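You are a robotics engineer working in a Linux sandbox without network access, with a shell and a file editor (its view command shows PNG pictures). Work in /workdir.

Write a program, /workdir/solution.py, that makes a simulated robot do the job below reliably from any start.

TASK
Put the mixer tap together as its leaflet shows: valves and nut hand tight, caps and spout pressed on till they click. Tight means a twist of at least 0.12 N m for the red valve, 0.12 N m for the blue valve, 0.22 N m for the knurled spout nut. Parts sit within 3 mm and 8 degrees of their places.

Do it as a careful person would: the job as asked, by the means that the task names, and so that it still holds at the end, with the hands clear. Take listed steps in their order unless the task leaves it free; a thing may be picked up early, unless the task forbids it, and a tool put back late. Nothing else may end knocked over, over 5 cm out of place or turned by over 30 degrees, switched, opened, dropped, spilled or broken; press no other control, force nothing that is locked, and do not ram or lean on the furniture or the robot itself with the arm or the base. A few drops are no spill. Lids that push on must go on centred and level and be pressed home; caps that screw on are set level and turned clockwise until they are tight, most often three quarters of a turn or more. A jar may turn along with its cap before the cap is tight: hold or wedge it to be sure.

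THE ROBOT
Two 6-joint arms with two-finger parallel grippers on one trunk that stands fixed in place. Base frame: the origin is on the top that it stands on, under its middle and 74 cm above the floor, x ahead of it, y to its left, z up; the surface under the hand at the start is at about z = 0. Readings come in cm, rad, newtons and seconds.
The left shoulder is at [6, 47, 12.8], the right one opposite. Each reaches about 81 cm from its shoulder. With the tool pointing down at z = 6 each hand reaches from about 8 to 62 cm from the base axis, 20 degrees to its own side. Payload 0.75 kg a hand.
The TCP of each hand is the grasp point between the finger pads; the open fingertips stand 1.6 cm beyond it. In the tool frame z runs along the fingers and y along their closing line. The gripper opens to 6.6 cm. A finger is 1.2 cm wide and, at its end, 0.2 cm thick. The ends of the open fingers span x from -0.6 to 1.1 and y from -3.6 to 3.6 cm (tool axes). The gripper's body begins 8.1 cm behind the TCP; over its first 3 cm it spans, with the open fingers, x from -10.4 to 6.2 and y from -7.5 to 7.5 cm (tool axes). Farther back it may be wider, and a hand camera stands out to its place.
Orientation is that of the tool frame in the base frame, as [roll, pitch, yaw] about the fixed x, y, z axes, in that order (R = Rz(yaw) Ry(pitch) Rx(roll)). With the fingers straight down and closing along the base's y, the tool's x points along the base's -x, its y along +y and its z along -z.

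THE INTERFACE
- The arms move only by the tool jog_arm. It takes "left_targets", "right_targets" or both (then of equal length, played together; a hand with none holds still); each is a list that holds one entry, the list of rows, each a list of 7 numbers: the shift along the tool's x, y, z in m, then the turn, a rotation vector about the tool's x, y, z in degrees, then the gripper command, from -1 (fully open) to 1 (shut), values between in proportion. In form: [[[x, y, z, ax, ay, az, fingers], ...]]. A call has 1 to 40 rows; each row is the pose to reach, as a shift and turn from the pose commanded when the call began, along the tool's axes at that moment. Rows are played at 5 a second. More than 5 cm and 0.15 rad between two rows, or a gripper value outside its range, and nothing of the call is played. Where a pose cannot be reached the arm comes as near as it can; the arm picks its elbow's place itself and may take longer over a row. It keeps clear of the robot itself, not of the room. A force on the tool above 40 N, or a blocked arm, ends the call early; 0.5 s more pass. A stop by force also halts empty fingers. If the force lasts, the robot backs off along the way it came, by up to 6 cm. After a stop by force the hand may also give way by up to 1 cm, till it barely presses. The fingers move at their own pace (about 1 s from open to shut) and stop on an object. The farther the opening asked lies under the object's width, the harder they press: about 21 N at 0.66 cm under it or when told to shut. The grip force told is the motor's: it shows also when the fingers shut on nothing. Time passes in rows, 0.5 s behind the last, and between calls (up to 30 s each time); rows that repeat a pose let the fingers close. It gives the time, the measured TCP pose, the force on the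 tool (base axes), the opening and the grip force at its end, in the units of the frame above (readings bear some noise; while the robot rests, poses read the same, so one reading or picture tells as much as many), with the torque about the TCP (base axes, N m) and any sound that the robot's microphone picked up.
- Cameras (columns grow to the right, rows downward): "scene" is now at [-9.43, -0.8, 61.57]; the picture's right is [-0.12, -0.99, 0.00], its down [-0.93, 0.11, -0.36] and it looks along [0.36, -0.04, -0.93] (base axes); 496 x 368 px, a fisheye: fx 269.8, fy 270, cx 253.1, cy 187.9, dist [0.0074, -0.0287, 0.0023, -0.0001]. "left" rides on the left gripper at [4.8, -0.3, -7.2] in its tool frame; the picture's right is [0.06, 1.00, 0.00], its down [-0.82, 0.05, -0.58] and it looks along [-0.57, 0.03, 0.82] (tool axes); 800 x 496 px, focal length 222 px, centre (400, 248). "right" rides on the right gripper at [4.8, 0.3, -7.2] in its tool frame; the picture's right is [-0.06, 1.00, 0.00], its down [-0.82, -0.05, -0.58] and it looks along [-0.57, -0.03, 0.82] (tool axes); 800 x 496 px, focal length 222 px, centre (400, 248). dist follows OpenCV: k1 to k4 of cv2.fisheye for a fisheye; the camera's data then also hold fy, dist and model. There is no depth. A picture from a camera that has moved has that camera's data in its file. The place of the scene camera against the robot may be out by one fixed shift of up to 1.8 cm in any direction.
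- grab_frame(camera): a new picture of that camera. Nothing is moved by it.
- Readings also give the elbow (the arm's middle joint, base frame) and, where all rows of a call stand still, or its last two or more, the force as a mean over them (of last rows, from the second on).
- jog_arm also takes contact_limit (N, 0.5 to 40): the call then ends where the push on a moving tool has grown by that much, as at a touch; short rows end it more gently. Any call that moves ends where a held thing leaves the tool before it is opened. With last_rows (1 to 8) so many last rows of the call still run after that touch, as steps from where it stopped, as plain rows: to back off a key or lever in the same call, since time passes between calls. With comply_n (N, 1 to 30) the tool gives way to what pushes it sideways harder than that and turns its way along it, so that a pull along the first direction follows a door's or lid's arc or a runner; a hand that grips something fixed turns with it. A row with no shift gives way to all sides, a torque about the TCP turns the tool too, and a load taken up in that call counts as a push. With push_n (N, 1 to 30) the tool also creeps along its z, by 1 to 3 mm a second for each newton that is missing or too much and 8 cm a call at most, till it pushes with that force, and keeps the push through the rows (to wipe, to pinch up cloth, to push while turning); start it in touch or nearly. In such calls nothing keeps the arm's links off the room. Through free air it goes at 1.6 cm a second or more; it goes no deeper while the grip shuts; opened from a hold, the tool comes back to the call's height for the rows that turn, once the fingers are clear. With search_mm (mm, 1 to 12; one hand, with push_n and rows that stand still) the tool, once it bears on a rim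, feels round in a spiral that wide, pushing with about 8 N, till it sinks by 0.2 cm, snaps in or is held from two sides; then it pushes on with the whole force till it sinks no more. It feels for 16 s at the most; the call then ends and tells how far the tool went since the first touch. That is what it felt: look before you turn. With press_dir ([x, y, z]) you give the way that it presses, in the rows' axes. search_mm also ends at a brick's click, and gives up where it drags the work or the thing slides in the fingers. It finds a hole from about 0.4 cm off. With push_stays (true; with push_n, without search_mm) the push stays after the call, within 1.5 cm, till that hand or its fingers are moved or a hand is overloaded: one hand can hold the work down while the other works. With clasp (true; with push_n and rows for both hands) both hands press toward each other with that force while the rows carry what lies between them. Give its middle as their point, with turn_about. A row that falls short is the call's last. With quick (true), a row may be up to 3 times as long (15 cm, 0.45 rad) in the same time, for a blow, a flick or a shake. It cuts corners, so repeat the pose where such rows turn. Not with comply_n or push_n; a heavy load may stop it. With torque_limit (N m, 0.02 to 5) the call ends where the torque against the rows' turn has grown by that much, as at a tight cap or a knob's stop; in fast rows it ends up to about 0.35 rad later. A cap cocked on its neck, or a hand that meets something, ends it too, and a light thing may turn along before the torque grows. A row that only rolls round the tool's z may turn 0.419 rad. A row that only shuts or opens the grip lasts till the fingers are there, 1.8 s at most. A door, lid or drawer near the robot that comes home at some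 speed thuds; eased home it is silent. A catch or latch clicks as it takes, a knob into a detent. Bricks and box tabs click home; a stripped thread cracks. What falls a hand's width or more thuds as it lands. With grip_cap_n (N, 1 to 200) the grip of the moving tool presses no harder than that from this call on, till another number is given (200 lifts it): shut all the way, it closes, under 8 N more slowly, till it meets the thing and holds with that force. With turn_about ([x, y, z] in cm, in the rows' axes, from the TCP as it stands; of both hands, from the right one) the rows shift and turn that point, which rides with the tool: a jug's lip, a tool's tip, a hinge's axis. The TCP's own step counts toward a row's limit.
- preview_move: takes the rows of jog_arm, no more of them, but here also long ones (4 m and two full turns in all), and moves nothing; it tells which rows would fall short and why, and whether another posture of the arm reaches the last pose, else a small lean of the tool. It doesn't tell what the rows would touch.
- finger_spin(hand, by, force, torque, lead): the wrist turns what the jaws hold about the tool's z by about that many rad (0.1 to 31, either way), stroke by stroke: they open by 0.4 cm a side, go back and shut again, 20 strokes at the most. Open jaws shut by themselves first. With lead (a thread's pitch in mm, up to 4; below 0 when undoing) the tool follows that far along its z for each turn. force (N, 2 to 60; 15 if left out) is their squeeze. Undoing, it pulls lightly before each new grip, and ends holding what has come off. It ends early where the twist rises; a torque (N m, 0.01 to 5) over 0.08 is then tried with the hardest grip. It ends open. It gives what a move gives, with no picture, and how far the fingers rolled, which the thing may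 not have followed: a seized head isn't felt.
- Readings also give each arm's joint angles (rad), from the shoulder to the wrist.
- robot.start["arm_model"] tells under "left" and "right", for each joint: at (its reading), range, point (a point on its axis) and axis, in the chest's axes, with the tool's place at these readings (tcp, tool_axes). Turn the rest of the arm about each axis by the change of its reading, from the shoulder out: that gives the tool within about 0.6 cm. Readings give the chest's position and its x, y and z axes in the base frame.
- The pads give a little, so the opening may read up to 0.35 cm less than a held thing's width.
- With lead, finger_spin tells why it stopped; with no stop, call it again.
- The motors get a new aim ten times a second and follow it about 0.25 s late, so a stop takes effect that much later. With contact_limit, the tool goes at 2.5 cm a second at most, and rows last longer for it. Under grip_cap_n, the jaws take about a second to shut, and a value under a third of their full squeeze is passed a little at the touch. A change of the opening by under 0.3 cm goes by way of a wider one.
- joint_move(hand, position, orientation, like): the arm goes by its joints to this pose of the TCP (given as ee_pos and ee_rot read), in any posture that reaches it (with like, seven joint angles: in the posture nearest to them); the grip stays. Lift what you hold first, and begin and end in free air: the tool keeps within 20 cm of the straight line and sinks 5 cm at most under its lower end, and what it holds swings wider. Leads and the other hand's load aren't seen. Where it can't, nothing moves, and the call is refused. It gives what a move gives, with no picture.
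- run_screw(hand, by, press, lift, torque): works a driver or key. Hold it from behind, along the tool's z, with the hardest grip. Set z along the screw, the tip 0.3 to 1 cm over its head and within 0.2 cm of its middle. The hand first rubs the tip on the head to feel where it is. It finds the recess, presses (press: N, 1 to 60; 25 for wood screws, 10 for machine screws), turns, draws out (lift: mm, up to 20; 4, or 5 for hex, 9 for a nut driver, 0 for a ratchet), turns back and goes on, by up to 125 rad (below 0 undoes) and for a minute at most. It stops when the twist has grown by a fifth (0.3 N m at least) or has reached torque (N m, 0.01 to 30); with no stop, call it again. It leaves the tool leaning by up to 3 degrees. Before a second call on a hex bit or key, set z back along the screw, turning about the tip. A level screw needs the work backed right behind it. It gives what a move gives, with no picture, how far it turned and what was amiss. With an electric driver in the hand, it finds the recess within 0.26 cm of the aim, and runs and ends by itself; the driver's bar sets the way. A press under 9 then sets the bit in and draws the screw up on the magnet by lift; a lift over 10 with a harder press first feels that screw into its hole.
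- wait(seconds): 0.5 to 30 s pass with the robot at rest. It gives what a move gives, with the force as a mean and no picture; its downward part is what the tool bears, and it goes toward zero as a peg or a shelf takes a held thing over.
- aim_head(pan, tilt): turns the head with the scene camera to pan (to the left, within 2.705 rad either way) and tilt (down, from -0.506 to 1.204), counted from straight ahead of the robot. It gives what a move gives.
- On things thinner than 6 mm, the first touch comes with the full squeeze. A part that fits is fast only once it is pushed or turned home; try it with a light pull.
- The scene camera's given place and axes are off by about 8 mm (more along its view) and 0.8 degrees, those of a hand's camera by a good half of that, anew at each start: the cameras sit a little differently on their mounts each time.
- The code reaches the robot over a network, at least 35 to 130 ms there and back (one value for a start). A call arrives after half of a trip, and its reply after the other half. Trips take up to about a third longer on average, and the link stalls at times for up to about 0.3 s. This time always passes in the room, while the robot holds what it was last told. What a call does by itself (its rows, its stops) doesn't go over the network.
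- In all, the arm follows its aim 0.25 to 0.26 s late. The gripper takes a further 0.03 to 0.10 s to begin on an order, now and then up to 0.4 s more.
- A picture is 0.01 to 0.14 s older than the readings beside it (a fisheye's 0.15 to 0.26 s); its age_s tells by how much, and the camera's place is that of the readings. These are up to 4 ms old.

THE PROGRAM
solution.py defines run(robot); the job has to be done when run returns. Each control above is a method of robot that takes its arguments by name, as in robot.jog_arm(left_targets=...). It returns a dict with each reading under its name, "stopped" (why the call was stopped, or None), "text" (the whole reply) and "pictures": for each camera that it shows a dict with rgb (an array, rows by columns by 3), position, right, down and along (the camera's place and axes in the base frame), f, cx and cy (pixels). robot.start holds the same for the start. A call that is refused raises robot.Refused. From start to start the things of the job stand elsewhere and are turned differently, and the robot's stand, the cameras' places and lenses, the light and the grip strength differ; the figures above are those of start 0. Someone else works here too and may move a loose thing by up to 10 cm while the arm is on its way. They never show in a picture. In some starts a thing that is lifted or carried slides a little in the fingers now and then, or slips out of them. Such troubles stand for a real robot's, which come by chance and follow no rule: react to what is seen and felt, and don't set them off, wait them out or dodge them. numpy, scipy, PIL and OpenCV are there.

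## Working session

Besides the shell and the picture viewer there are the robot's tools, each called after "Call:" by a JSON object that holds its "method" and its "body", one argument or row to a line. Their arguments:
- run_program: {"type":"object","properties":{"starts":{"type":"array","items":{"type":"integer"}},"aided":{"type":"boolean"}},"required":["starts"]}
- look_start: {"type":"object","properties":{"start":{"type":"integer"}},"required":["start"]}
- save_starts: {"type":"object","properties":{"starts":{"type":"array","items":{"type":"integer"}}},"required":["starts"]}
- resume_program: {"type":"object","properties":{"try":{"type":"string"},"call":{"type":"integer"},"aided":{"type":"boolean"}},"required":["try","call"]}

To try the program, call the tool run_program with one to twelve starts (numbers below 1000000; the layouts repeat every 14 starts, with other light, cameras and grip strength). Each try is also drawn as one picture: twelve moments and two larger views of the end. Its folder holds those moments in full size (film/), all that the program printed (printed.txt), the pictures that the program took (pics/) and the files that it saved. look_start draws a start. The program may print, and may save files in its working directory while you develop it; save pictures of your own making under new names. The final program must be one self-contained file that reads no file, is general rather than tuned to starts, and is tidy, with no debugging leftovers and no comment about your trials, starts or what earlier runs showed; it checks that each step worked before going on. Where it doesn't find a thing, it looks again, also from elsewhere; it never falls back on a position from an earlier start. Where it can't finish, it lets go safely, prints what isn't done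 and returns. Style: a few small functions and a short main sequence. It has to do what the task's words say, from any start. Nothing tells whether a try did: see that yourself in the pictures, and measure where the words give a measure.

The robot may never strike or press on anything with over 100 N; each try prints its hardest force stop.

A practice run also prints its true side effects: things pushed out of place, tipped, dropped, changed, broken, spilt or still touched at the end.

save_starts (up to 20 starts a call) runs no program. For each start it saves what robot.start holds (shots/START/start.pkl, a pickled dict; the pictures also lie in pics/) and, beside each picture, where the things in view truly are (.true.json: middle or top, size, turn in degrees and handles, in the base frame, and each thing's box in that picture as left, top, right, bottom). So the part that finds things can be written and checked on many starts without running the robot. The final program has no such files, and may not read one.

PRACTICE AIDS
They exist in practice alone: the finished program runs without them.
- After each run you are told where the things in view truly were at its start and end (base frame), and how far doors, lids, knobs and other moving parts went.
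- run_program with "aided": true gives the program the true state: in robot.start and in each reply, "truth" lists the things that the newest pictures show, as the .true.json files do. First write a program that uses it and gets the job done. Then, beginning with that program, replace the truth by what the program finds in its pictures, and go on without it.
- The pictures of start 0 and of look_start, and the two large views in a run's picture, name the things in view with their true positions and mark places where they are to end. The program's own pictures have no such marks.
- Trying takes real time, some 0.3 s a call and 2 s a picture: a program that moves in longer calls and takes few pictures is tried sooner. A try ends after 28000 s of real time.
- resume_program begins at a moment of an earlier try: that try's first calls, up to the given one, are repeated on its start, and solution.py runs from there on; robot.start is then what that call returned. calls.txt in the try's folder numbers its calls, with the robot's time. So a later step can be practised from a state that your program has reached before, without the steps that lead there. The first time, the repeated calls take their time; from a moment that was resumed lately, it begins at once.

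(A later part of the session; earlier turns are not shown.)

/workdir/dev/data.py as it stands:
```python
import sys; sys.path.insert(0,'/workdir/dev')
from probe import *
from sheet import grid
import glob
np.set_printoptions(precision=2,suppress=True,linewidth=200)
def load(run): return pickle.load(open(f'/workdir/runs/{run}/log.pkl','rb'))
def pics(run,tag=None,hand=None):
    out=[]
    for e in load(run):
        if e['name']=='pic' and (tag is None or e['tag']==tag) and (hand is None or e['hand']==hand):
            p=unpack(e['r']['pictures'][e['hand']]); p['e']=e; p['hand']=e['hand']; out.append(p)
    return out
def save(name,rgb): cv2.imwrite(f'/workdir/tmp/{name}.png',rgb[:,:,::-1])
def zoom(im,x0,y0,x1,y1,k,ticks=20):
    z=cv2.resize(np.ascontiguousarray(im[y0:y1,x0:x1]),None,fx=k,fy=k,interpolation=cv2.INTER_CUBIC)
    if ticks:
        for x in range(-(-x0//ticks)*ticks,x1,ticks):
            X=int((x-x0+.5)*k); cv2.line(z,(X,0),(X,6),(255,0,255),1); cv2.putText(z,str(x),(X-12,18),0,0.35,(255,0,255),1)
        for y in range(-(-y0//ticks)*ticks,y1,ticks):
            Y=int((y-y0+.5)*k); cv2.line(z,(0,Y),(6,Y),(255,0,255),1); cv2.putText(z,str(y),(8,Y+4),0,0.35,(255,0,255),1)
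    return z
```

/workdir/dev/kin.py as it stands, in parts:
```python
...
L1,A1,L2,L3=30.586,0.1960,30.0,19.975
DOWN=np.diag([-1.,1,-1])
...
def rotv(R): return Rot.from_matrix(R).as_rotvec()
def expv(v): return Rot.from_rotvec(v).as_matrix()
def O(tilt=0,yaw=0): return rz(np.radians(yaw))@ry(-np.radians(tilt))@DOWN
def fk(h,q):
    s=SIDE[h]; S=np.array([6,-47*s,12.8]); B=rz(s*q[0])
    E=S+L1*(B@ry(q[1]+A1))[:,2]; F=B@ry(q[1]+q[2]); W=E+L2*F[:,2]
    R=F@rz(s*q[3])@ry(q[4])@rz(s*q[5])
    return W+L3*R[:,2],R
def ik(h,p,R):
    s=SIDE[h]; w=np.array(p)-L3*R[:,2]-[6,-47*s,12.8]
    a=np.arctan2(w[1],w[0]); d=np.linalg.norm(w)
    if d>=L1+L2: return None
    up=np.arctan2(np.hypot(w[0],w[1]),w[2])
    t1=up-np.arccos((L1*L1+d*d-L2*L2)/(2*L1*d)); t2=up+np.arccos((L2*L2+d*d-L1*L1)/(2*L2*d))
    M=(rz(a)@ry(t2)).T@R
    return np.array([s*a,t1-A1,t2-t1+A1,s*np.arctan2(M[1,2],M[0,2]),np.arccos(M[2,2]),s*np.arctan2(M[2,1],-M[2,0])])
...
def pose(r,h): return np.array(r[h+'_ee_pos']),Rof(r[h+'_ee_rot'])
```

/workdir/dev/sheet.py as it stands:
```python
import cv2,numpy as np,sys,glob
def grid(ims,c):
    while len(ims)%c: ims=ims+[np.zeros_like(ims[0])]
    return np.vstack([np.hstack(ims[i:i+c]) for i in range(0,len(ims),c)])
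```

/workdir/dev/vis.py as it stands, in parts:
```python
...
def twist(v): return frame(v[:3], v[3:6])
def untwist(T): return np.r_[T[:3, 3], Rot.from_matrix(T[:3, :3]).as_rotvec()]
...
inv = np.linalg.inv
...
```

```bash
cd /workdir
cat > dev/an2.py <<'E'
from data import *
def rows(run,h,tagok):
    L=load(run); out=[]; synced=False
    for a,b in zip(L,L[1:]):
        if b['name']=='jm' and b['hand']==h: synced=True
        if synced and b['name']=='jog' and b['hand']==h:
            try:
                q=ik(h,*pose(b['r'],h)); qc=ik(h,*b['cmd'][h]); p0,R0=a['cmd'][h]; p1,R1=b['cmd'][h]
                qm=ik(h,p0+.8*(p1-p0),R0@expv(.8*rotv(R0.T@R1))); v=qc-qm
                w=np.r_[np.array(b['r'][h+'_contact_force']),np.array(b['r'][h+'_wrist_torque'])*100]
                if np.linalg.norm(p1-p0)>2: out.append((q,q-qc,v,jac(h,q).T@w/100))
            except Exception as e: pass
    return [np.array(x) for x in zip(*out)]
for run,h in [(f'005_start{k}','right') for k in range(3)]+[(f'006_start{k}',h) for k in (0,2,3,4,7,10) for h in SIDE]:
    q,e,v,tau=rows(run,h,0); s=''
    a=np.sin(q[:,1]+A1); b=np.sin(q[:,1]+q[:,2]); g=[0*a,(a+b*.8)-1.5,b-.95,0*a,np.sin(q[:,1]+q[:,2]+q[:,4]),0*a]
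    for j in range(6):
        m=abs(v[:,j])>(.02 if j==1 else .012); A=np.column_stack([np.ones(len(q)),-np.sign(v[:,j])]+([g[j]] if j in (1,2,4) else []))[m]
        x=np.linalg.lstsq(A,e[m,j]*1000,rcond=None)[0]; r=e[m,j]*1000-A@x; K=np.polyfit(e[:,j],tau[:,j],1)[0]
        s+=' | '+' '.join(f'{t:5.1f}' for t in x)+f' sd{r.std():.1f} K{K:.0f}'
    print(run[-7:],h[0],s)
E
python3 dev/an2.py
```

```text
_start0 r  |  -0.8   4.9 sd2.6 K19 |  21.4  16.9  15.3 sd4.0 K-30 |  13.5  11.7 -114.3 sd4.2 K147 |   0.4   5.6 sd2.4 K1 |  -0.5   6.0  -3.0 sd3.6 K-70 |  -0.8   7.1 sd3.5 K1
_start1 r  |  -0.5   5.2 sd4.0 K17 |  22.4  17.7  14.6 sd4.0 K-24 |   9.1   9.7 -27.3 sd5.5 K159 |   1.3   5.6 sd3.0 K2 |  -0.9   5.9   2.4 sd4.0 K-12 |  -0.4   5.7 sd3.2 K1
_start2 r  |  -1.0   4.5 sd3.2 K1 |  20.8  18.3  13.3 sd3.2 K-21 |  20.1  11.2 -263.3 sd3.2 K150 |   1.0   4.8 sd3.2 K10 |  -1.6   5.0   3.9 sd2.9 K-63 |  -0.7   6.5 sd3.7 K0
_start0 l  |   0.8   2.6 sd1.8 K15 |  24.1  17.9  14.7 sd5.8 K-12 |  13.7   7.0 -164.4 sd5.6 K150 |  -0.1   2.9 sd2.6 K6 |  -1.3   5.2   3.6 sd5.3 K-93 |   0.1   4.9 sd3.1 K1
_start0 r  |   0.7   4.1 sd2.7 K6 |  23.4  17.6  16.2 sd5.3 K-24 |   9.3   9.6 -30.1 sd6.5 K168 |  -0.7   2.6 sd2.2 K2 |  -1.2   3.7  10.6 sd5.0 K-95 |   0.4   4.3 sd2.8 K1
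_start2 l  | -12.1 -10.0 sd46.2 K2 |  32.4  36.2 -35.8 sd76.5 K-2 |   5.5  14.0 -107.3 sd30.4 K27 |   0.5   2.8 sd1.9 K-4 | -10.6  16.8 -17.9 sd53.6 K2 | -18.9 -13.6 sd106.2 K0
_start2 r  |   0.8   3.2 sd2.2 K-3 |  25.2  19.0  17.3 sd3.9 K-8 |   6.6   9.4 -15.1 sd3.4 K197 |   0.5   4.0 sd2.8 K4 |   1.4   2.6  17.4 sd2.7 K-218 |   1.2   5.1 sd2.1 K1
_start3 l  |   0.1   3.1 sd1.7 K13 |  23.5  17.4  25.0 sd9.9 K-28 |  18.6   6.1 -126.6 sd22.0 K33 |   0.8   2.7 sd2.8 K-2 |  -2.9   6.9  -7.3 sd13.4 K-4 |   0.8   6.1 sd7.7 K0
_start3 r  |  -0.1   3.1 sd1.9 K47 |  25.4  19.7  19.2 sd4.7 K-17 |   3.3   9.8  84.1 sd5.1 K155 |  -0.9   2.2 sd2.7 K-6 |  -0.6   3.4  10.4 sd5.0 K-109 |  -0.6   4.6 sd2.3 K2
_start4 l  |  13.1  18.9 sd62.7 K0 |  25.4  16.5  41.6 sd17.6 K-6 | -12.1  -7.0 729.6 sd48.8 K1 |  -0.3   2.8 sd2.1 K-1 |  -6.3  10.4  22.0 sd36.3 K4 |  15.0  19.4 sd78.7 K0
_start4 r  |  -0.7   2.1 sd2.7 K55 |  25.9  17.5  22.9 sd5.0 K-17 |   5.2   8.9  28.3 sd8.3 K123 |   0.8   3.4 sd2.6 K-2 |   0.3   4.7  12.1 sd5.9 K-72 |  -1.1   3.1 sd3.8 K2
_start7 l  | -36.7 -22.2 sd57.0 K-0 | -222.6  35.7 -421.5 sd108.2 K-1 | 839.6  92.1 -13766.7 sd191.5 K2 |  66.2   9.0 sd47.0 K0 | -97.8  34.0 -296.1 sd88.8 K-0 | -191.5 -27.3 sd165.6 K0
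_start7 r  |   1.5   2.6 sd1.6 K29 |  25.4  14.3  16.3 sd4.6 K-8 |   4.7   7.1 -18.2 sd4.6 K196 |   0.1   3.3 sd2.4 K3 |   2.2   4.0   2.5 sd2.8 K-75 |   0.5   3.6 sd2.1 K1
start10 l  | -45.3 -19.5 sd75.9 K1 | -193.1  83.9 -364.2 sd206.8 K-0 | 761.8 139.6 -12389.0 sd254.4 K-0 |  90.3  14.0 sd57.8 K0 | -78.2  11.2 -477.2 sd45.2 K3 | -302.1 -46.0 sd236.1 K-0
start10 r  |  -0.0   2.8 sd1.5 K1 |  26.0  18.0  17.3 sd4.9 K-13 |   7.3   9.8 -63.2 sd6.0 K150 |  -0.1   3.4 sd2.0 K8 |   0.4   4.7  -9.4 sd4.3 K-120 |   0.1   4.6 sd3.0 K2
```

```bash
cd /workdir
cat > dev/arm0.py <<'E'
from kin import *
from vis import frame,inv,untwist,twist
DRAG=np.array([3,18,9,3,4.5,4.5])/1000
def TT(p,R): T=np.eye(4); T[:3,:3]=R; T[:3,3]=p; return T
def sag(q): return np.array([0,16*(np.sin(q[1]+A1)+.8*np.sin(q[1]+q[2])),7,0,0,0])/1000
class Arm:
    def __init__(s,robot,h):
        s.robot=robot; s.h=h; s.way=np.zeros(6); s.g=-1; s.take(robot.start); s.cmd=s.q-sag(s.q)*.3; s.log=[]
    def take(s,r): s.r=r; s.T=TT(*pose(r,s.h)); s.q=ik(s.h,*pose(r,s.h))
    def go(s,T,step=3,hold=0,tag='',drag=1,**kw):
        v=untwist(inv(s.T)@T); n=int(max(np.linalg.norm(v[:3])/step,np.linalg.norm(v[3:])/.1))+1
        C=inv(TT(*fk(s.h,s.cmd))); rows=[]; last=s.q; q0=s.q; cmd=s.cmd
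        for i in range(n):
            P=s.T@twist(v*(i+1)/n); q=ik(s.h,P[:3,3],P[:3,:3]); dq=q-last
            mv=abs(dq)>np.array([.3,.6,.6,1.5,1.5,2])/1000; s.way=np.where(mv,np.sign(dq),s.way)
            cmd=np.where(mv,q-sag(q)+drag*DRAG*s.way,cmd); last=np.where(mv,q,last)
            d=untwist(C@TT(*fk(s.h,cmd))); rows.append([*(d[:3]/100),*np.degrees(d[3:]),s.g])
        rows=[[float(x) for x in r] for r in rows+rows[-1:]*hold]
        try: r=s.robot.jog_arm(**{s.h+'_targets':[rows]},**kw)
        except s.robot.Refused as e: print(e); return s.go(T,step/2,hold,tag,drag,**kw)
        s.take(r); e=s.q-sag(s.q)-cmd
        s.cmd=np.where(mv,s.q-sag(s.q)+drag*DRAG*s.way,s.q-sag(s.q)-np.clip(e,-DRAG,DRAG))
        s.log.append(dict(tag=tag,err=s.T[:3,3]-T[:3,3],rot=rotv(s.T[:3,:3]@T[:3,:3].T),dq=q-q0,eq=s.q-q,t=r['time']))
        return r
E
cat > solution.py <<'E'
import sys; sys.path.insert(0,'/workdir/dev')
from arm0 import *
import pickle
np.set_printoptions(precision=2,suppress=True,linewidth=200)
def run(robot):
    A=Arm(robot,'right'); B=Arm(robot,'left'); rng=np.random.default_rng(1)
    B.go(TT([25,35,26],DOWN)); A.go(TT([30,-12,24],DOWN))
    for i in range(16):
        p=np.array([rng.uniform(28,35),rng.uniform(-14,-3),rng.uniform(10,12)]); R=O(rng.uniform(0,10),rng.uniform(-20,60))
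        hold=i%2; st=[3,.3][i//2%2]
        A.go(TT(p+[3,0,3.5],R),tag='a',hold=hold)
        for k,dz in enumerate((2,1.2,.6,0)): A.go(TT(p+[0,0,dz],R),tag=f'b{k}',hold=hold,step=st if k else 3)
        for k in range(2): A.go(TT(p+[.1*(i%3-1),.1*((i//3)%3-1),0],R),tag=f'c{k}',hold=hold)
        e=A.T.copy(); A.take(robot.wait(seconds=1)); A.log.append(dict(tag='w',err=A.T[:3,3]-e[:3,3],rot=np.zeros(3),dq=np.zeros(6),eq=np.zeros(6),t=0))
    pickle.dump(A.log,open('log.pkl','wb'))
    def show(n): print(n,A.r['time'],A.T[:3,3],rotv(A.T[:3,:3]@DOWN)*57,A.r['right_contact_force'],A.r['stopped'],[k for k in A.r if k not in robot.start and 'allow' not in k])
    def raw(rows,**kw): A.take(robot.jog_arm(right_targets=[[[float(x) for x in r] for r in rows]],**kw))
    A.go(TT([25,-15,14],DOWN)); A.g=1; A.go(TT([26,-14,4],DOWN),hold=3); show('above')
    for lim in (2,4,8):
        A.go(TT([26,-14,0],DOWN),step=.25,contact_limit=lim); show(f'touch{lim}')
        raw([[0]*6+[1]]*3); show('still')
        raw([[0,0,-.04,0,0,0,1]]*3); show('up4')
        A.way[:]=0; A.cmd=A.q-sag(A.q)+DRAG*[0,-1,-1,0,1,0]; A.go(TT([26,-14,6],DOWN)); A.go(TT([26,-14,3],DOWN),hold=1); show('above')
    A.go(TT([26,-14,0],DOWN),step=.25,contact_limit=4); show('touch')
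    for f in (5,15,25):
        raw([[0]*6+[1]]*15,push_n=f); show(f'push{f}')
    raw([[0]*6+[1]]*3); show('still')
    raw([[0,0,-.04,0,0,0,1]]*3); show('up4')
    raw([[0,0,-.04,0,0,0,1]]*3); show('up4')
    for d in range(12):
        raw([[0,0,.01,0,0,0,1]]*2); show('down1')
    raw([[0,0,-.04,0,0,0,1]]*3); show('up4')
    raw([[0,0,-.04,0,0,0,1]]*3); show('up4')
E
```

```text
(no output)
```

Call:
{"method": "run_program", "body": {
  "starts": [0]
}}

```text
start 0: the program ran to its end; ended at 220 s after 168 calls; force stops 2, the hardest at 48 N; side effects: none; picture: runs/007_start0/film.png
truly, at the start (base frame, cm): cover plate middle [5.1, -15.7, 0.7], turned -164.0 degrees; valve seat middle [20.8, -32.0, 0.7], turned -116.0 degrees; seal ring middle [42.8, 27.4, 1.7], turned -94.0 degrees; valve seat middle [19.4, -5.2, 0.7], turned -65.0 degrees; seal ring middle [42.6, 22.2, 1.7], turned -95.0 degrees; flow limiter middle [23.1, 6.5, 0.7], turned 135.0 degrees; seal ring middle [42.2, 14.8, 1.7], turned -90.0 degrees; valve shroud middle [5.0, 23.1, 2.5], turned -180.0 degrees; cross handle middle [27.6, 26.6, 1.0], turned 172.0 degrees; valve shroud middle [27.3, 18.2, 2.5], turned -65.0 degrees; cross handle middle [44.6, -1.9, 1.0], turned 100.0 degrees; red valve middle [11.2, -3.1, 3.3], turned -10.0 degrees; red index cap middle [0.3, -29.4, 0.6], turned -83.0 degrees; blue valve middle [49.5, -16.4, 3.3], turned 79.0 degrees; blue index cap middle [13.0, -26.8, 0.6], turned -113.0 degrees; knurled spout nut middle [40.2, -34.2, 1.6], turned -13.0 degrees
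truly, at the end (base frame, cm): cover plate middle [5.1, -15.7, 0.7], turned -164.0 degrees; valve seat middle [20.8, -32.0, 0.7], turned -116.0 degrees; seal ring middle [42.8, 27.4, 1.7], turned -94.0 degrees; valve seat middle [19.4, -5.2, 0.7], turned -65.0 degrees; seal ring middle [42.6, 22.2, 1.7], turned -95.0 degrees; flow limiter middle [23.1, 6.5, 0.7], turned 135.0 degrees; seal ring middle [42.2, 14.8, 1.7], turned -90.0 degrees; valve shroud middle [5.0, 23.1, 2.5], turned -180.0 degrees; cross handle middle [27.6, 26.6, 1.0], turned 172.0 degrees; valve shroud middle [27.3, 18.2, 2.5], turned -65.0 degrees; cross handle middle [44.6, -1.9, 1.0], turned 100.0 degrees; red valve middle [11.2, -3.1, 3.3], turned -10.0 degrees; red index cap middle [0.3, -29.4, 0.6], turned -83.0 degrees; blue valve middle [49.5, -16.4, 3.3], turned 79.0 degrees; blue index cap middle [13.0, -26.8, 0.6], turned -113.0 degrees; knurled spout nut middle [40.2, -34.2, 1.6], turned -13.0 degrees
y as much as was asked; the commanded pose now lies on the row's line, as far along as the tool got ['stopped in row 8 (right hand)']
push5 193.6 [ 26.01 -14.05   1.62] [ 0.32 -0.11 -0.2 ] [0.7, -0.2, 3.2] None ['left_mean force', 'right_mean force']
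push15 197.3 [ 26.   -14.06   1.61] [ 0.49 -0.34 -0.2 ] [-4.9, -7.0, 16.1] None ['left_mean force', 'right_mean force']
push25 200.9 [ 26.   -14.06   1.61] [ 0.72 -0.4  -0.2 ] [-7.1, -10.1, 25.3] None ['left_mean force', 'right_mean force']
still 202.2 [ 26.   -14.06   1.61] [ 0.72 -0.4  -0.2 ] [-7.0, -9.7, 24.0] None ['left_mean force', 'right_mean force']
up4 203.4 [ 25.79 -14.41   3.29] [-1.    0.63 -0.2 ] [-0.3, 0.4, -4.2] None ['left_mean force', 'right_mean force']
up4 204.7 [ 25.8  -14.4    7.17] [-1.12  0.69 -0.2 ] [-0.3, -0.1, -4.0] None ['left_mean force', 'right_mean force']
down1 205.7 [ 26.07 -14.     7.15] [ 0.09 -0.   -0.2 ] [1.8, 3.0, 1.5] None []
down1 206.7 [ 26.1  -13.95   6.79] [ 0.77 -0.51 -0.2 ] [0.8, 2.0, 1.5] None []
down1 207.8 [ 26.12 -13.89   5.92] [ 0.89 -0.51 -0.2 ] [1.3, 1.6, 3.1] None []
down1 208.8 [ 26.11 -13.88   4.95] [ 1.   -0.57 -0.2 ] [0.7, 1.0, 2.5] None []
down1 209.9 [ 26.1 -13.9   3.9] [ 0.89 -0.51 -0.2 ] [1.1, 1.1, 2.8] None []
down1 210.9 [ 26.13 -13.87   2.95] [ 0.89 -0.51 -0.2 ] [1.1, 0.8, 3.0] None []
down1 211.9 [ 26.14 -13.82   2.04] [ 1.   -0.51 -0.2 ] [0.6, 1.3, 2.5] None []
down1 213.0 [ 26.17 -13.75   1.61] [ 1.06 -0.57 -0.2 ] [-3.0, -4.2, 21.8] None []
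down1 214.1 [ 26.18 -13.66   1.64] [ 1.68 -1.03 -0.19] [0.1, 0.8, -0.5] stopped in row 2 (right hand): the force on the tool passed its limit at 48 N (the readings are from after the stop); the commanded pose is now the measured one ['stops so far', 'stopped in row 2 (right hand)']
down1 215.1 [ 26.2  -13.49   1.63] [ 2.2  -1.2  -0.18] [-2.6, -2.3, 18.2] None ['stops so far']
down1 216.3 [ 26.19 -13.38   1.66] [ 2.54 -1.43 -0.17] [1.1, -0.5, 5.5] stopped in row 2 (right hand): the force on the tool passed its limit at 44 N (the readings are from after the stop); the commanded pose is now the measured one ['stops so far', 'stopped in row 2 (right hand)']
down1 217.4 [ 26.28 -13.27   1.63] [ 3.11 -1.77 -0.16] [-3.2, -5.4, 22.2] None ['stops so far']
up4 218.7 [ 25.9  -13.92   3.52] [ 1.17 -0.68 -0.08] [-0.2, -0.5, -4.7] None ['left_mean force', 'right_mean force', 'stops so far']
up4 219.9 [ 25.87 -14.06   7.58] [ 1.29 -0.68 -0.08] [-1.3, -0.4, -4.1] None ['left_mean force', 'right_mean force', 'stops so far']
```

```bash
cd /workdir; cat runs/007_start0/printed.txt | head -20; cat > dev/an3.py <<'E'
from data import *
L=load(sys.argv[1])
for tag in ('a','b0','b1','b2','b3','c0','c1','w'):
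    E=np.array([np.r_[e['err']*10,e['eq']*1000] for e in L if e['tag']==tag])
    print(tag,'mean',E.mean(0).round(1),'rms',np.sqrt((E**2).mean(0)).round(1),'by mode',[float(np.sqrt((E[np.arange(len(E))%4==m,:2]**2).mean()).round(2)) for m in range(4)])
E
python3 dev/an3.py 007_start0
```

```text
above 167.2 [ 25.83 -14.07   3.81] [-0.09  0.23  0.09] [-0.1, 1.4, 2.2] None ['left_mean force', 'right_mean force']
touch2 170.2 [ 26.04 -14.03   1.62] [-0.03  0.11 -0.09] [0.6, 0.3, 0.6] stopped in row 12 (right hand): the force on the tool changed by as much as was asked; the commanded pose now lies on the row's line, as far along as the tool got ['stopped in row 12 (right hand)']
still 171.4 [ 26.04 -14.03   1.62] [-0.03  0.11 -0.09] [0.3, 1.3, 0.8] None ['left_mean force', 'right_mean force']
up4 172.7 [ 25.84 -14.37   4.56] [-1.4   1.03 -0.08] [-0.4, -1.4, -3.2] None ['left_mean force', 'right_mean force']
above 174.6 [ 25.9  -14.08   2.95] [ 0.38 -0.11  0.03] [-0.3, 2.0, 2.2] None []
touch4 176.7 [ 25.97 -13.96   1.62] [ 0.09  0.11 -0.02] [1.1, 0.2, 2.0] stopped in row 8 (right hand): the force on the tool changed by as much as was asked; the commanded pose now lies on the row's line, as far along as the tool got ['stopped in row 8 (right hand)']
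still 178.0 [ 25.97 -13.96   1.62] [ 0.09  0.11 -0.02] [1.5, 1.0, 1.1] None ['left_mean force', 'right_mean force']
up4 179.2 [ 25.76 -14.36   4.57] [-1.29  0.91 -0.02] [0.4, -0.6, -4.0] None ['left_mean force', 'right_mean force']
above 181.1 [ 25.85 -13.97   2.87] [ 0.21  0.28 -0.21] [0.9, 1.0, 3.0] None []
touch8 183.4 [ 26.08 -14.02   1.61] [0.03 0.   0.02] [0.2, -0.4, 2.0] stopped in row 8 (right hand): the force on the tool changed by as much as was asked; the commanded pose now lies on the row's line, as far along as the tool got ['stopped in row 8 (right hand)']
still 184.6 [ 26.08 -14.02   1.61] [0.03 0.   0.02] [1.1, 0.4, 0.8] None ['left_mean force', 'right_mean force']
up4 185.8 [ 25.85 -14.44   4.56] [-1.4   0.8   0.03] [0.0, -0.1, -3.7] None ['left_mean force', 'right_mean force']
above 187.7 [ 25.96 -13.92   2.85] [-0.09 -0.    0.09] [0.8, 0.6, 3.4] None []
touch 189.9 [ 26.02 -14.05   1.62] [ 0.2  -0.11 -0.2 ] [-0.9, -0.4, 2.7] stopped in row 8 (right hand): the force on the tool changed by as much as was asked; the commanded pose now lies on the row's line, as far along as the tool got ['stopped in row 8 (right hand)']
push5 193.6 [ 26.01 -14.05   1.62] [ 0.32 -0.11 -0.2 ] [0.7, -0.2, 3.2] None ['left_mean force', 'right_mean force']
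push15 197.3 [ 26.   -14.06   1.61] [ 0.49 -0.34 -0.2 ] [-4.9, -7.0, 16.1] None ['left_mean force', 'right_mean force']
push25 200.9 [ 26.   -14.06   1.61] [ 0.72 -0.4  -0.2 ] [-7.1, -10.1, 25.3] None ['left_mean force', 'right_mean force']
still 202.2 [ 26.   -14.06   1.61] [ 0.72 -0.4  -0.2 ] [-7.0, -9.7, 24.0] None ['left_mean force', 'right_mean force']
up4 203.4 [ 25.79 -14.41   3.29] [-1.    0.63 -0.2 ] [-0.3, 0.4, -4.2] None ['left_mean force', 'right_mean force']
up4 204.7 [ 25.8  -14.4    7.17] [-1.12  0.69 -0.2 ] [-0.3, -0.1, -4.0] None ['left_mean force', 'right_mean force']
a mean [-0.2  0.1  0.7  0.3 -1.8  0.6  0.5 -0.2  0.4] rms [0.6 0.7 1.1 1.5 3.9 4.6 1.9 4.1 4.1] by mode [0.72, 0.76, 0.27, 0.68]
b0 mean [ 0.6  0.1 -0.5 -0.7  2.3 -1.9 -1.1  0.3  0.3] rms [0.8 0.9 1.2 2.  4.3 4.5 3.  3.7 4.5] by mode [0.82, 1.07, 0.97, 0.45]
b1 mean [-0.5  0.1 -0.2  1.  -0.2  1.   0.1 -0.4  1.3] rms [0.9 0.4 1.  2.  2.6 3.3 3.9 3.8 4.9] by mode [0.63, 0.53, 0.99, 0.49]
b2 mean [ 0.1 -0.1  0.1  0.4 -1.5  2.1 -1.9 -2.5  0.6] rms [0.7 0.6 1.1 1.6 2.5 4.3 3.4 5.3 3.8] by mode [0.53, 0.66, 0.9, 0.53]
b3 mean [-0.1 -0.   0.1 -0.1  0.7 -1.6  0.4  2.5 -0.4] rms [0.7 0.4 0.8 2.  3.  4.3 2.9 4.8 4.2] by mode [0.63, 0.5, 0.85, 0.26]
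c0 mean [ 0.2 -0.  -0.3 -0.9  1.1 -0.7  1.2  0.3 -0.9] rms [0.6 0.5 0.8 1.8 2.6 3.5 2.8 4.9 4.3] by mode [0.73, 0.44, 0.51, 0.47]
c1 mean [-0.2 -0.  -0.1  0.2 -0.4  0.8  0.3 -0.4  0.2] rms [0.6 0.7 0.9 2.2 1.3 2.4 4.  3.7 4.1] by mode [0.56, 0.78, 0.54, 0.81]
w mean [-0.1  0.   0.1  0.   0.   0.   0.   0.   0. ] rms [0.2 0.4 0.3 0.  0.  0.  0.  0.  0. ] by mode [0.47, 0.25, 0.22, 0.33]
```

```bash
cd /workdir && ls -la . dev runs && cat dev/kin.py dev/arm0.py dev/probe.py
```

```text
.:
total 40
drwxr-xr-x  8 agent agent 4096 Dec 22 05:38 .
drwxr-xr-x 22 root  root  4096 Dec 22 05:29 ..
drwxr-xr-x  3 agent agent 4096 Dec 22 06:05 dev
drwxr-xr-x  2 agent agent 4096 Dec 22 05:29 pics
drwxr-xr-x 15 agent agent 4096 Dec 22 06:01 runs
drwxr-xr-x 16 agent agent 4096 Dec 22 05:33 shots
-rw-r--r--  1 agent agent 2069 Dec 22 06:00 solution.py
drwxr-xr-x  3 agent agent 4096 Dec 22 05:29 start0
drwxr-xr-x  2 agent agent 4096 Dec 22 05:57 tmp

dev:
total 104
drwxr-xr-x 3 agent agent 4096 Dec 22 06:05 .
drwxr-xr-x 8 agent agent 4096 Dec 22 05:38 ..
drwxr-xr-x 2 agent agent 4096 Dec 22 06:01 __pycache__
-rw-r--r-- 1 agent agent  688 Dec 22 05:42 an1.py
-rw-r--r-- 1 agent agent 1329 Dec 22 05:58 an2.py
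-rw-r--r-- 1 agent agent  345 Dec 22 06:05 an3.py
-rw-r--r-- 1 agent agent 1543 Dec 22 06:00 arm0.py
-rw-r--r-- 1 agent agent 1647 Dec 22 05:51 ba.py
-rw-r--r-- 1 agent agent 1572 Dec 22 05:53 cal1.py
-rw-r--r-- 1 agent agent 2302 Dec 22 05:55 cal2.py
-rw-r--r-- 1 agent agent  980 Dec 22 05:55 cal3.py
-rw-r--r-- 1 agent agent 1911 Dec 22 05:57 cal4.py
-rw-r--r-- 1 agent agent 1948 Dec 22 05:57 cal5.py
-rw-r--r-- 1 agent agent 1116 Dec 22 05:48 data.py
-rw-r--r-- 1 agent agent 2539 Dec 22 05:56 fing.py
-rw-r--r-- 1 agent agent 1048 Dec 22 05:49 geo0.py
-rw-r--r-- 1 agent agent 3336 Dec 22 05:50 jig0.py
-rw-r--r-- 1 agent agent  964 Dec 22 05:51 jig1.py
-rw-r--r-- 1 agent agent 1349 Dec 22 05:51 jig2.py
-rw-r--r-- 1 agent agent 1578 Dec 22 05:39 kin.py
-rw-r--r-- 1 agent agent  637 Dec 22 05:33 mont.py
-rw-r--r-- 1 agent agent 1876 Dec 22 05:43 probe.py
-rw-r--r-- 1 agent agent  178 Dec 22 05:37 sheet.py
-rw-r--r-- 1 agent agent 8715 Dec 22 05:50 vis.py

runs:
total 60
drwxr-xr-x 15 agent agent 4096 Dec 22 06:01 .
drwxr-xr-x  8 agent agent 4096 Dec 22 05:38 ..
drwxr-xr-x  3 agent agent 4096 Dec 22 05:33 002_start1
drwxr-xr-x  4 agent agent 4096 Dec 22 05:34 003_start0
drwxr-xr-x  4 agent agent 4096 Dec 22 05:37 004_start0
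drwxr-xr-x  4 agent agent 4096 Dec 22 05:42 005_start0
drwxr-xr-x  4 agent agent 4096 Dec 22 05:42 005_start1
drwxr-xr-x  4 agent agent 4096 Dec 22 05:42 005_start2
drwxr-xr-x  4 agent agent 4096 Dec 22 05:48 006_start0
drwxr-xr-x  4 agent agent 4096 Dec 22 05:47 006_start10
drwxr-xr-x  4 agent agent 4096 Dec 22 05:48 006_start2
drwxr-xr-x  4 agent agent 4096 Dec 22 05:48 006_start3
drwxr-xr-x  4 agent agent 4096 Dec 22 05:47 006_start4
drwxr-xr-x  4 agent agent 4096 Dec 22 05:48 006_start7
drwxr-xr-x  4 agent agent 4096 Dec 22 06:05 007_start0
import numpy as np
from scipy.spatial.transform import Rotation as Rot
SIDE={'left':-1,'right':1}
L1,A1,L2,L3=30.586,0.1960,30.0,19.975
DOWN=np.diag([-1.,1,-1])
def rz(a): c,s=np.cos(a),np.sin(a); return np.array([[c,-s,0],[s,c,0],[0,0,1.]])
def ry(a): c,s=np.cos(a),np.sin(a); return np.array([[c,0,s],[0,1.,0],[-s,0,c]])
def rx(a): c,s=np.cos(a),np.sin(a); return np.array([[1.,0,0],[0,c,-s],[0,s,c]])
def Rof(r): return Rot.from_euler('xyz', r).as_matrix()
def rotv(R): return Rot.from_matrix(R).as_rotvec()
def expv(v): return Rot.from_rotvec(v).as_matrix()
def O(tilt=0,yaw=0): return rz(np.radians(yaw))@ry(-np.radians(tilt))@DOWN
def fk(h,q):
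    s=SIDE[h]; S=np.array([6,-47*s,12.8]); B=rz(s*q[0])
    E=S+L1*(B@ry(q[1]+A1))[:,2]; F=B@ry(q[1]+q[2]); W=E+L2*F[:,2]
    R=F@rz(s*q[3])@ry(q[4])@rz(s*q[5])
    return W+L3*R[:,2],R
def ik(h,p,R):
    s=SIDE[h]; w=np.array(p)-L3*R[:,2]-[6,-47*s,12.8]
    a=np.arctan2(w[1],w[0]); d=np.linalg.norm(w)
    if d>=L1+L2: return None
    up=np.arctan2(np.hypot(w[0],w[1]),w[2])
    t1=up-np.arccos((L1*L1+d*d-L2*L2)/(2*L1*d)); t2=up+np.arccos((L2*L2+d*d-L1*L1)/(2*L2*d))
    M=(rz(a)@ry(t2)).T@R
    return np.array([s*a,t1-A1,t2-t1+A1,s*np.arctan2(M[1,2],M[0,2]),np.arccos(M[2,2]),s*np.arctan2(M[2,1],-M[2,0])])
def jac(h,q):
    p,R=fk(h,q); J=np.zeros((6,6))
    for i in range(6):
        d=np.zeros(6); d[i]=1e-5; p2,R2=fk(h,q+d); J[:3,i]=(p2-p)/1e-5; J[3:,i]=rotv(R2@R.T)/1e-5
    return J
def q6(r,h): return np.array(r[h+'_joint angles'])[[0,1,3,4,5,6]]
def pose(r,h): return np.array(r[h+'_ee_pos']),Rof(r[h+'_ee_rot'])
from kin import *
from vis import frame,inv,untwist,twist
DRAG=np.array([3,18,9,3,4.5,4.5])/1000
def TT(p,R): T=np.eye(4); T[:3,:3]=R; T[:3,3]=p; return T
def sag(q): return np.array([0,16*(np.sin(q[1]+A1)+.8*np.sin(q[1]+q[2])),7,0,0,0])/1000
class Arm:
    def __init__(s,robot,h):
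        s.robot=robot; s.h=h; s.way=np.zeros(6); s.g=-1; s.take(robot.start); s.cmd=s.q-sag(s.q)*.3; s.log=[]
    def take(s,r): s.r=r; s.T=TT(*pose(r,s.h)); s.q=ik(s.h,*pose(r,s.h))
    def go(s,T,step=3,hold=0,tag='',drag=1,**kw):
        v=untwist(inv(s.T)@T); n=int(max(np.linalg.norm(v[:3])/step,np.linalg.norm(v[3:])/.1))+1
        C=inv(TT(*fk(s.h,s.cmd))); rows=[]; last=s.q; q0=s.q; cmd=s.cmd
        for i in range(n):
            P=s.T@twist(v*(i+1)/n); q=ik(s.h,P[:3,3],P[:3,:3]); dq=q-last
            mv=abs(dq)>np.array([.3,.6,.6,1.5,1.5,2])/1000; s.way=np.where(mv,np.sign(dq),s.way)
            cmd=np.where(mv,q-sag(q)+drag*DRAG*s.way,cmd); last=np.where(mv,q,last)
            d=untwist(C@TT(*fk(s.h,cmd))); rows.append([*(d[:3]/100),*np.degrees(d[3:]),s.g])
        rows=[[float(x) for x in r] for r in rows+rows[-1:]*hold]
        try: r=s.robot.jog_arm(**{s.h+'_targets':[rows]},**kw)
        except s.robot.Refused as e: print(e); return s.go(T,step/2,hold,tag,drag,**kw)
        s.take(r); e=s.q-sag(s.q)-cmd
        s.cmd=np.where(mv,s.q-sag(s.q)+drag*DRAG*s.way,s.q-sag(s.q)-np.clip(e,-DRAG,DRAG))
        s.log.append(dict(tag=tag,err=s.T[:3,3]-T[:3,3],rot=rotv(s.T[:3,:3]@T[:3,:3].T),dq=q-q0,eq=s.q-q,t=r['time']))
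        return r
import pickle, time
from kin import *
import cv2
def pack(r):
    r=dict(r); r['pictures']={c:{**{k:v for k,v in p.items() if k!='rgb'},'png':cv2.imencode('.png',p['rgb'])[1]} for c,p in r.get('pictures',{}).items()}
    return r
def unpack(p): return {**p,'rgb':cv2.imdecode(p['png'],1)}
class P:
    def __init__(s,robot):
        s.robot=robot; s.r=robot.start; s.log=[]; s.g={'left':-1,'right':-1}
        s.cmd={h:pose(s.r,h) for h in SIDE}; s.rec('start',None,{},s.r)
    def rec(s,name,h,kw,r,tag=''):
        s.r=r; s.log.append(dict(name=name,hand=h,kw=kw,r=pack(r),cmd=dict(s.cmd),tag=tag,wall=time.time())); return r
    def jm(s,h,p,R,tag=''):
        q=ik(h,p,R); like=[q[0],q[1],0,*q[2:]]
        r=s.robot.joint_move(hand=h,position=[float(x) for x in p],orientation=[float(x) for x in Rot.from_matrix(R).as_euler('xyz')],like=[float(x) for x in like])
        s.cmd[h]=(np.array(p,float),R); return s.rec('jm',h,{},r,tag)
    def go(s,h,p,R=None,g=None,step=3,hold=0,tag='',**kw):
        p0,R0=s.cmd[h]
        if R is None: R=R0
        if g is not None: s.g[h]=g
        d=R0.T@(np.array(p)-p0)/100; rv=rotv(R0.T@R)
        n=int(max(np.linalg.norm(d)*100/step,np.linalg.norm(rv)/0.13))+1
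        rows=[[float(x) for x in list(d*(i+1)/n)+list(np.degrees(rv)*(i+1)/n)+[s.g[h]]] for i in range(n)]
        rows+=[rows[-1]]*hold
        r=s.robot.jog_arm(**{h+'_targets':[rows]},**kw); s.cmd[h]=(np.array(p,float),R)
        return s.rec('jog',h,kw,r,tag)
    def by(s,h,d,**kw): return s.go(h,s.cmd[h][0]+d,**kw)
    def call(s,name,h=None,tag='',**kw): return s.rec(name,h,kw,getattr(s.robot,name)(**kw),tag)
    def pic(s,c,tag=''):
        prev=s.r
        r=s.robot.grab_frame(camera=c); s.rec('pic',c,{},{**{k:v for k,v in prev.items() if k not in('pictures',)},**r},tag); return r['pictures'][c]
    def save(s): pickle.dump(s.log,open('log.pkl','wb'))
```

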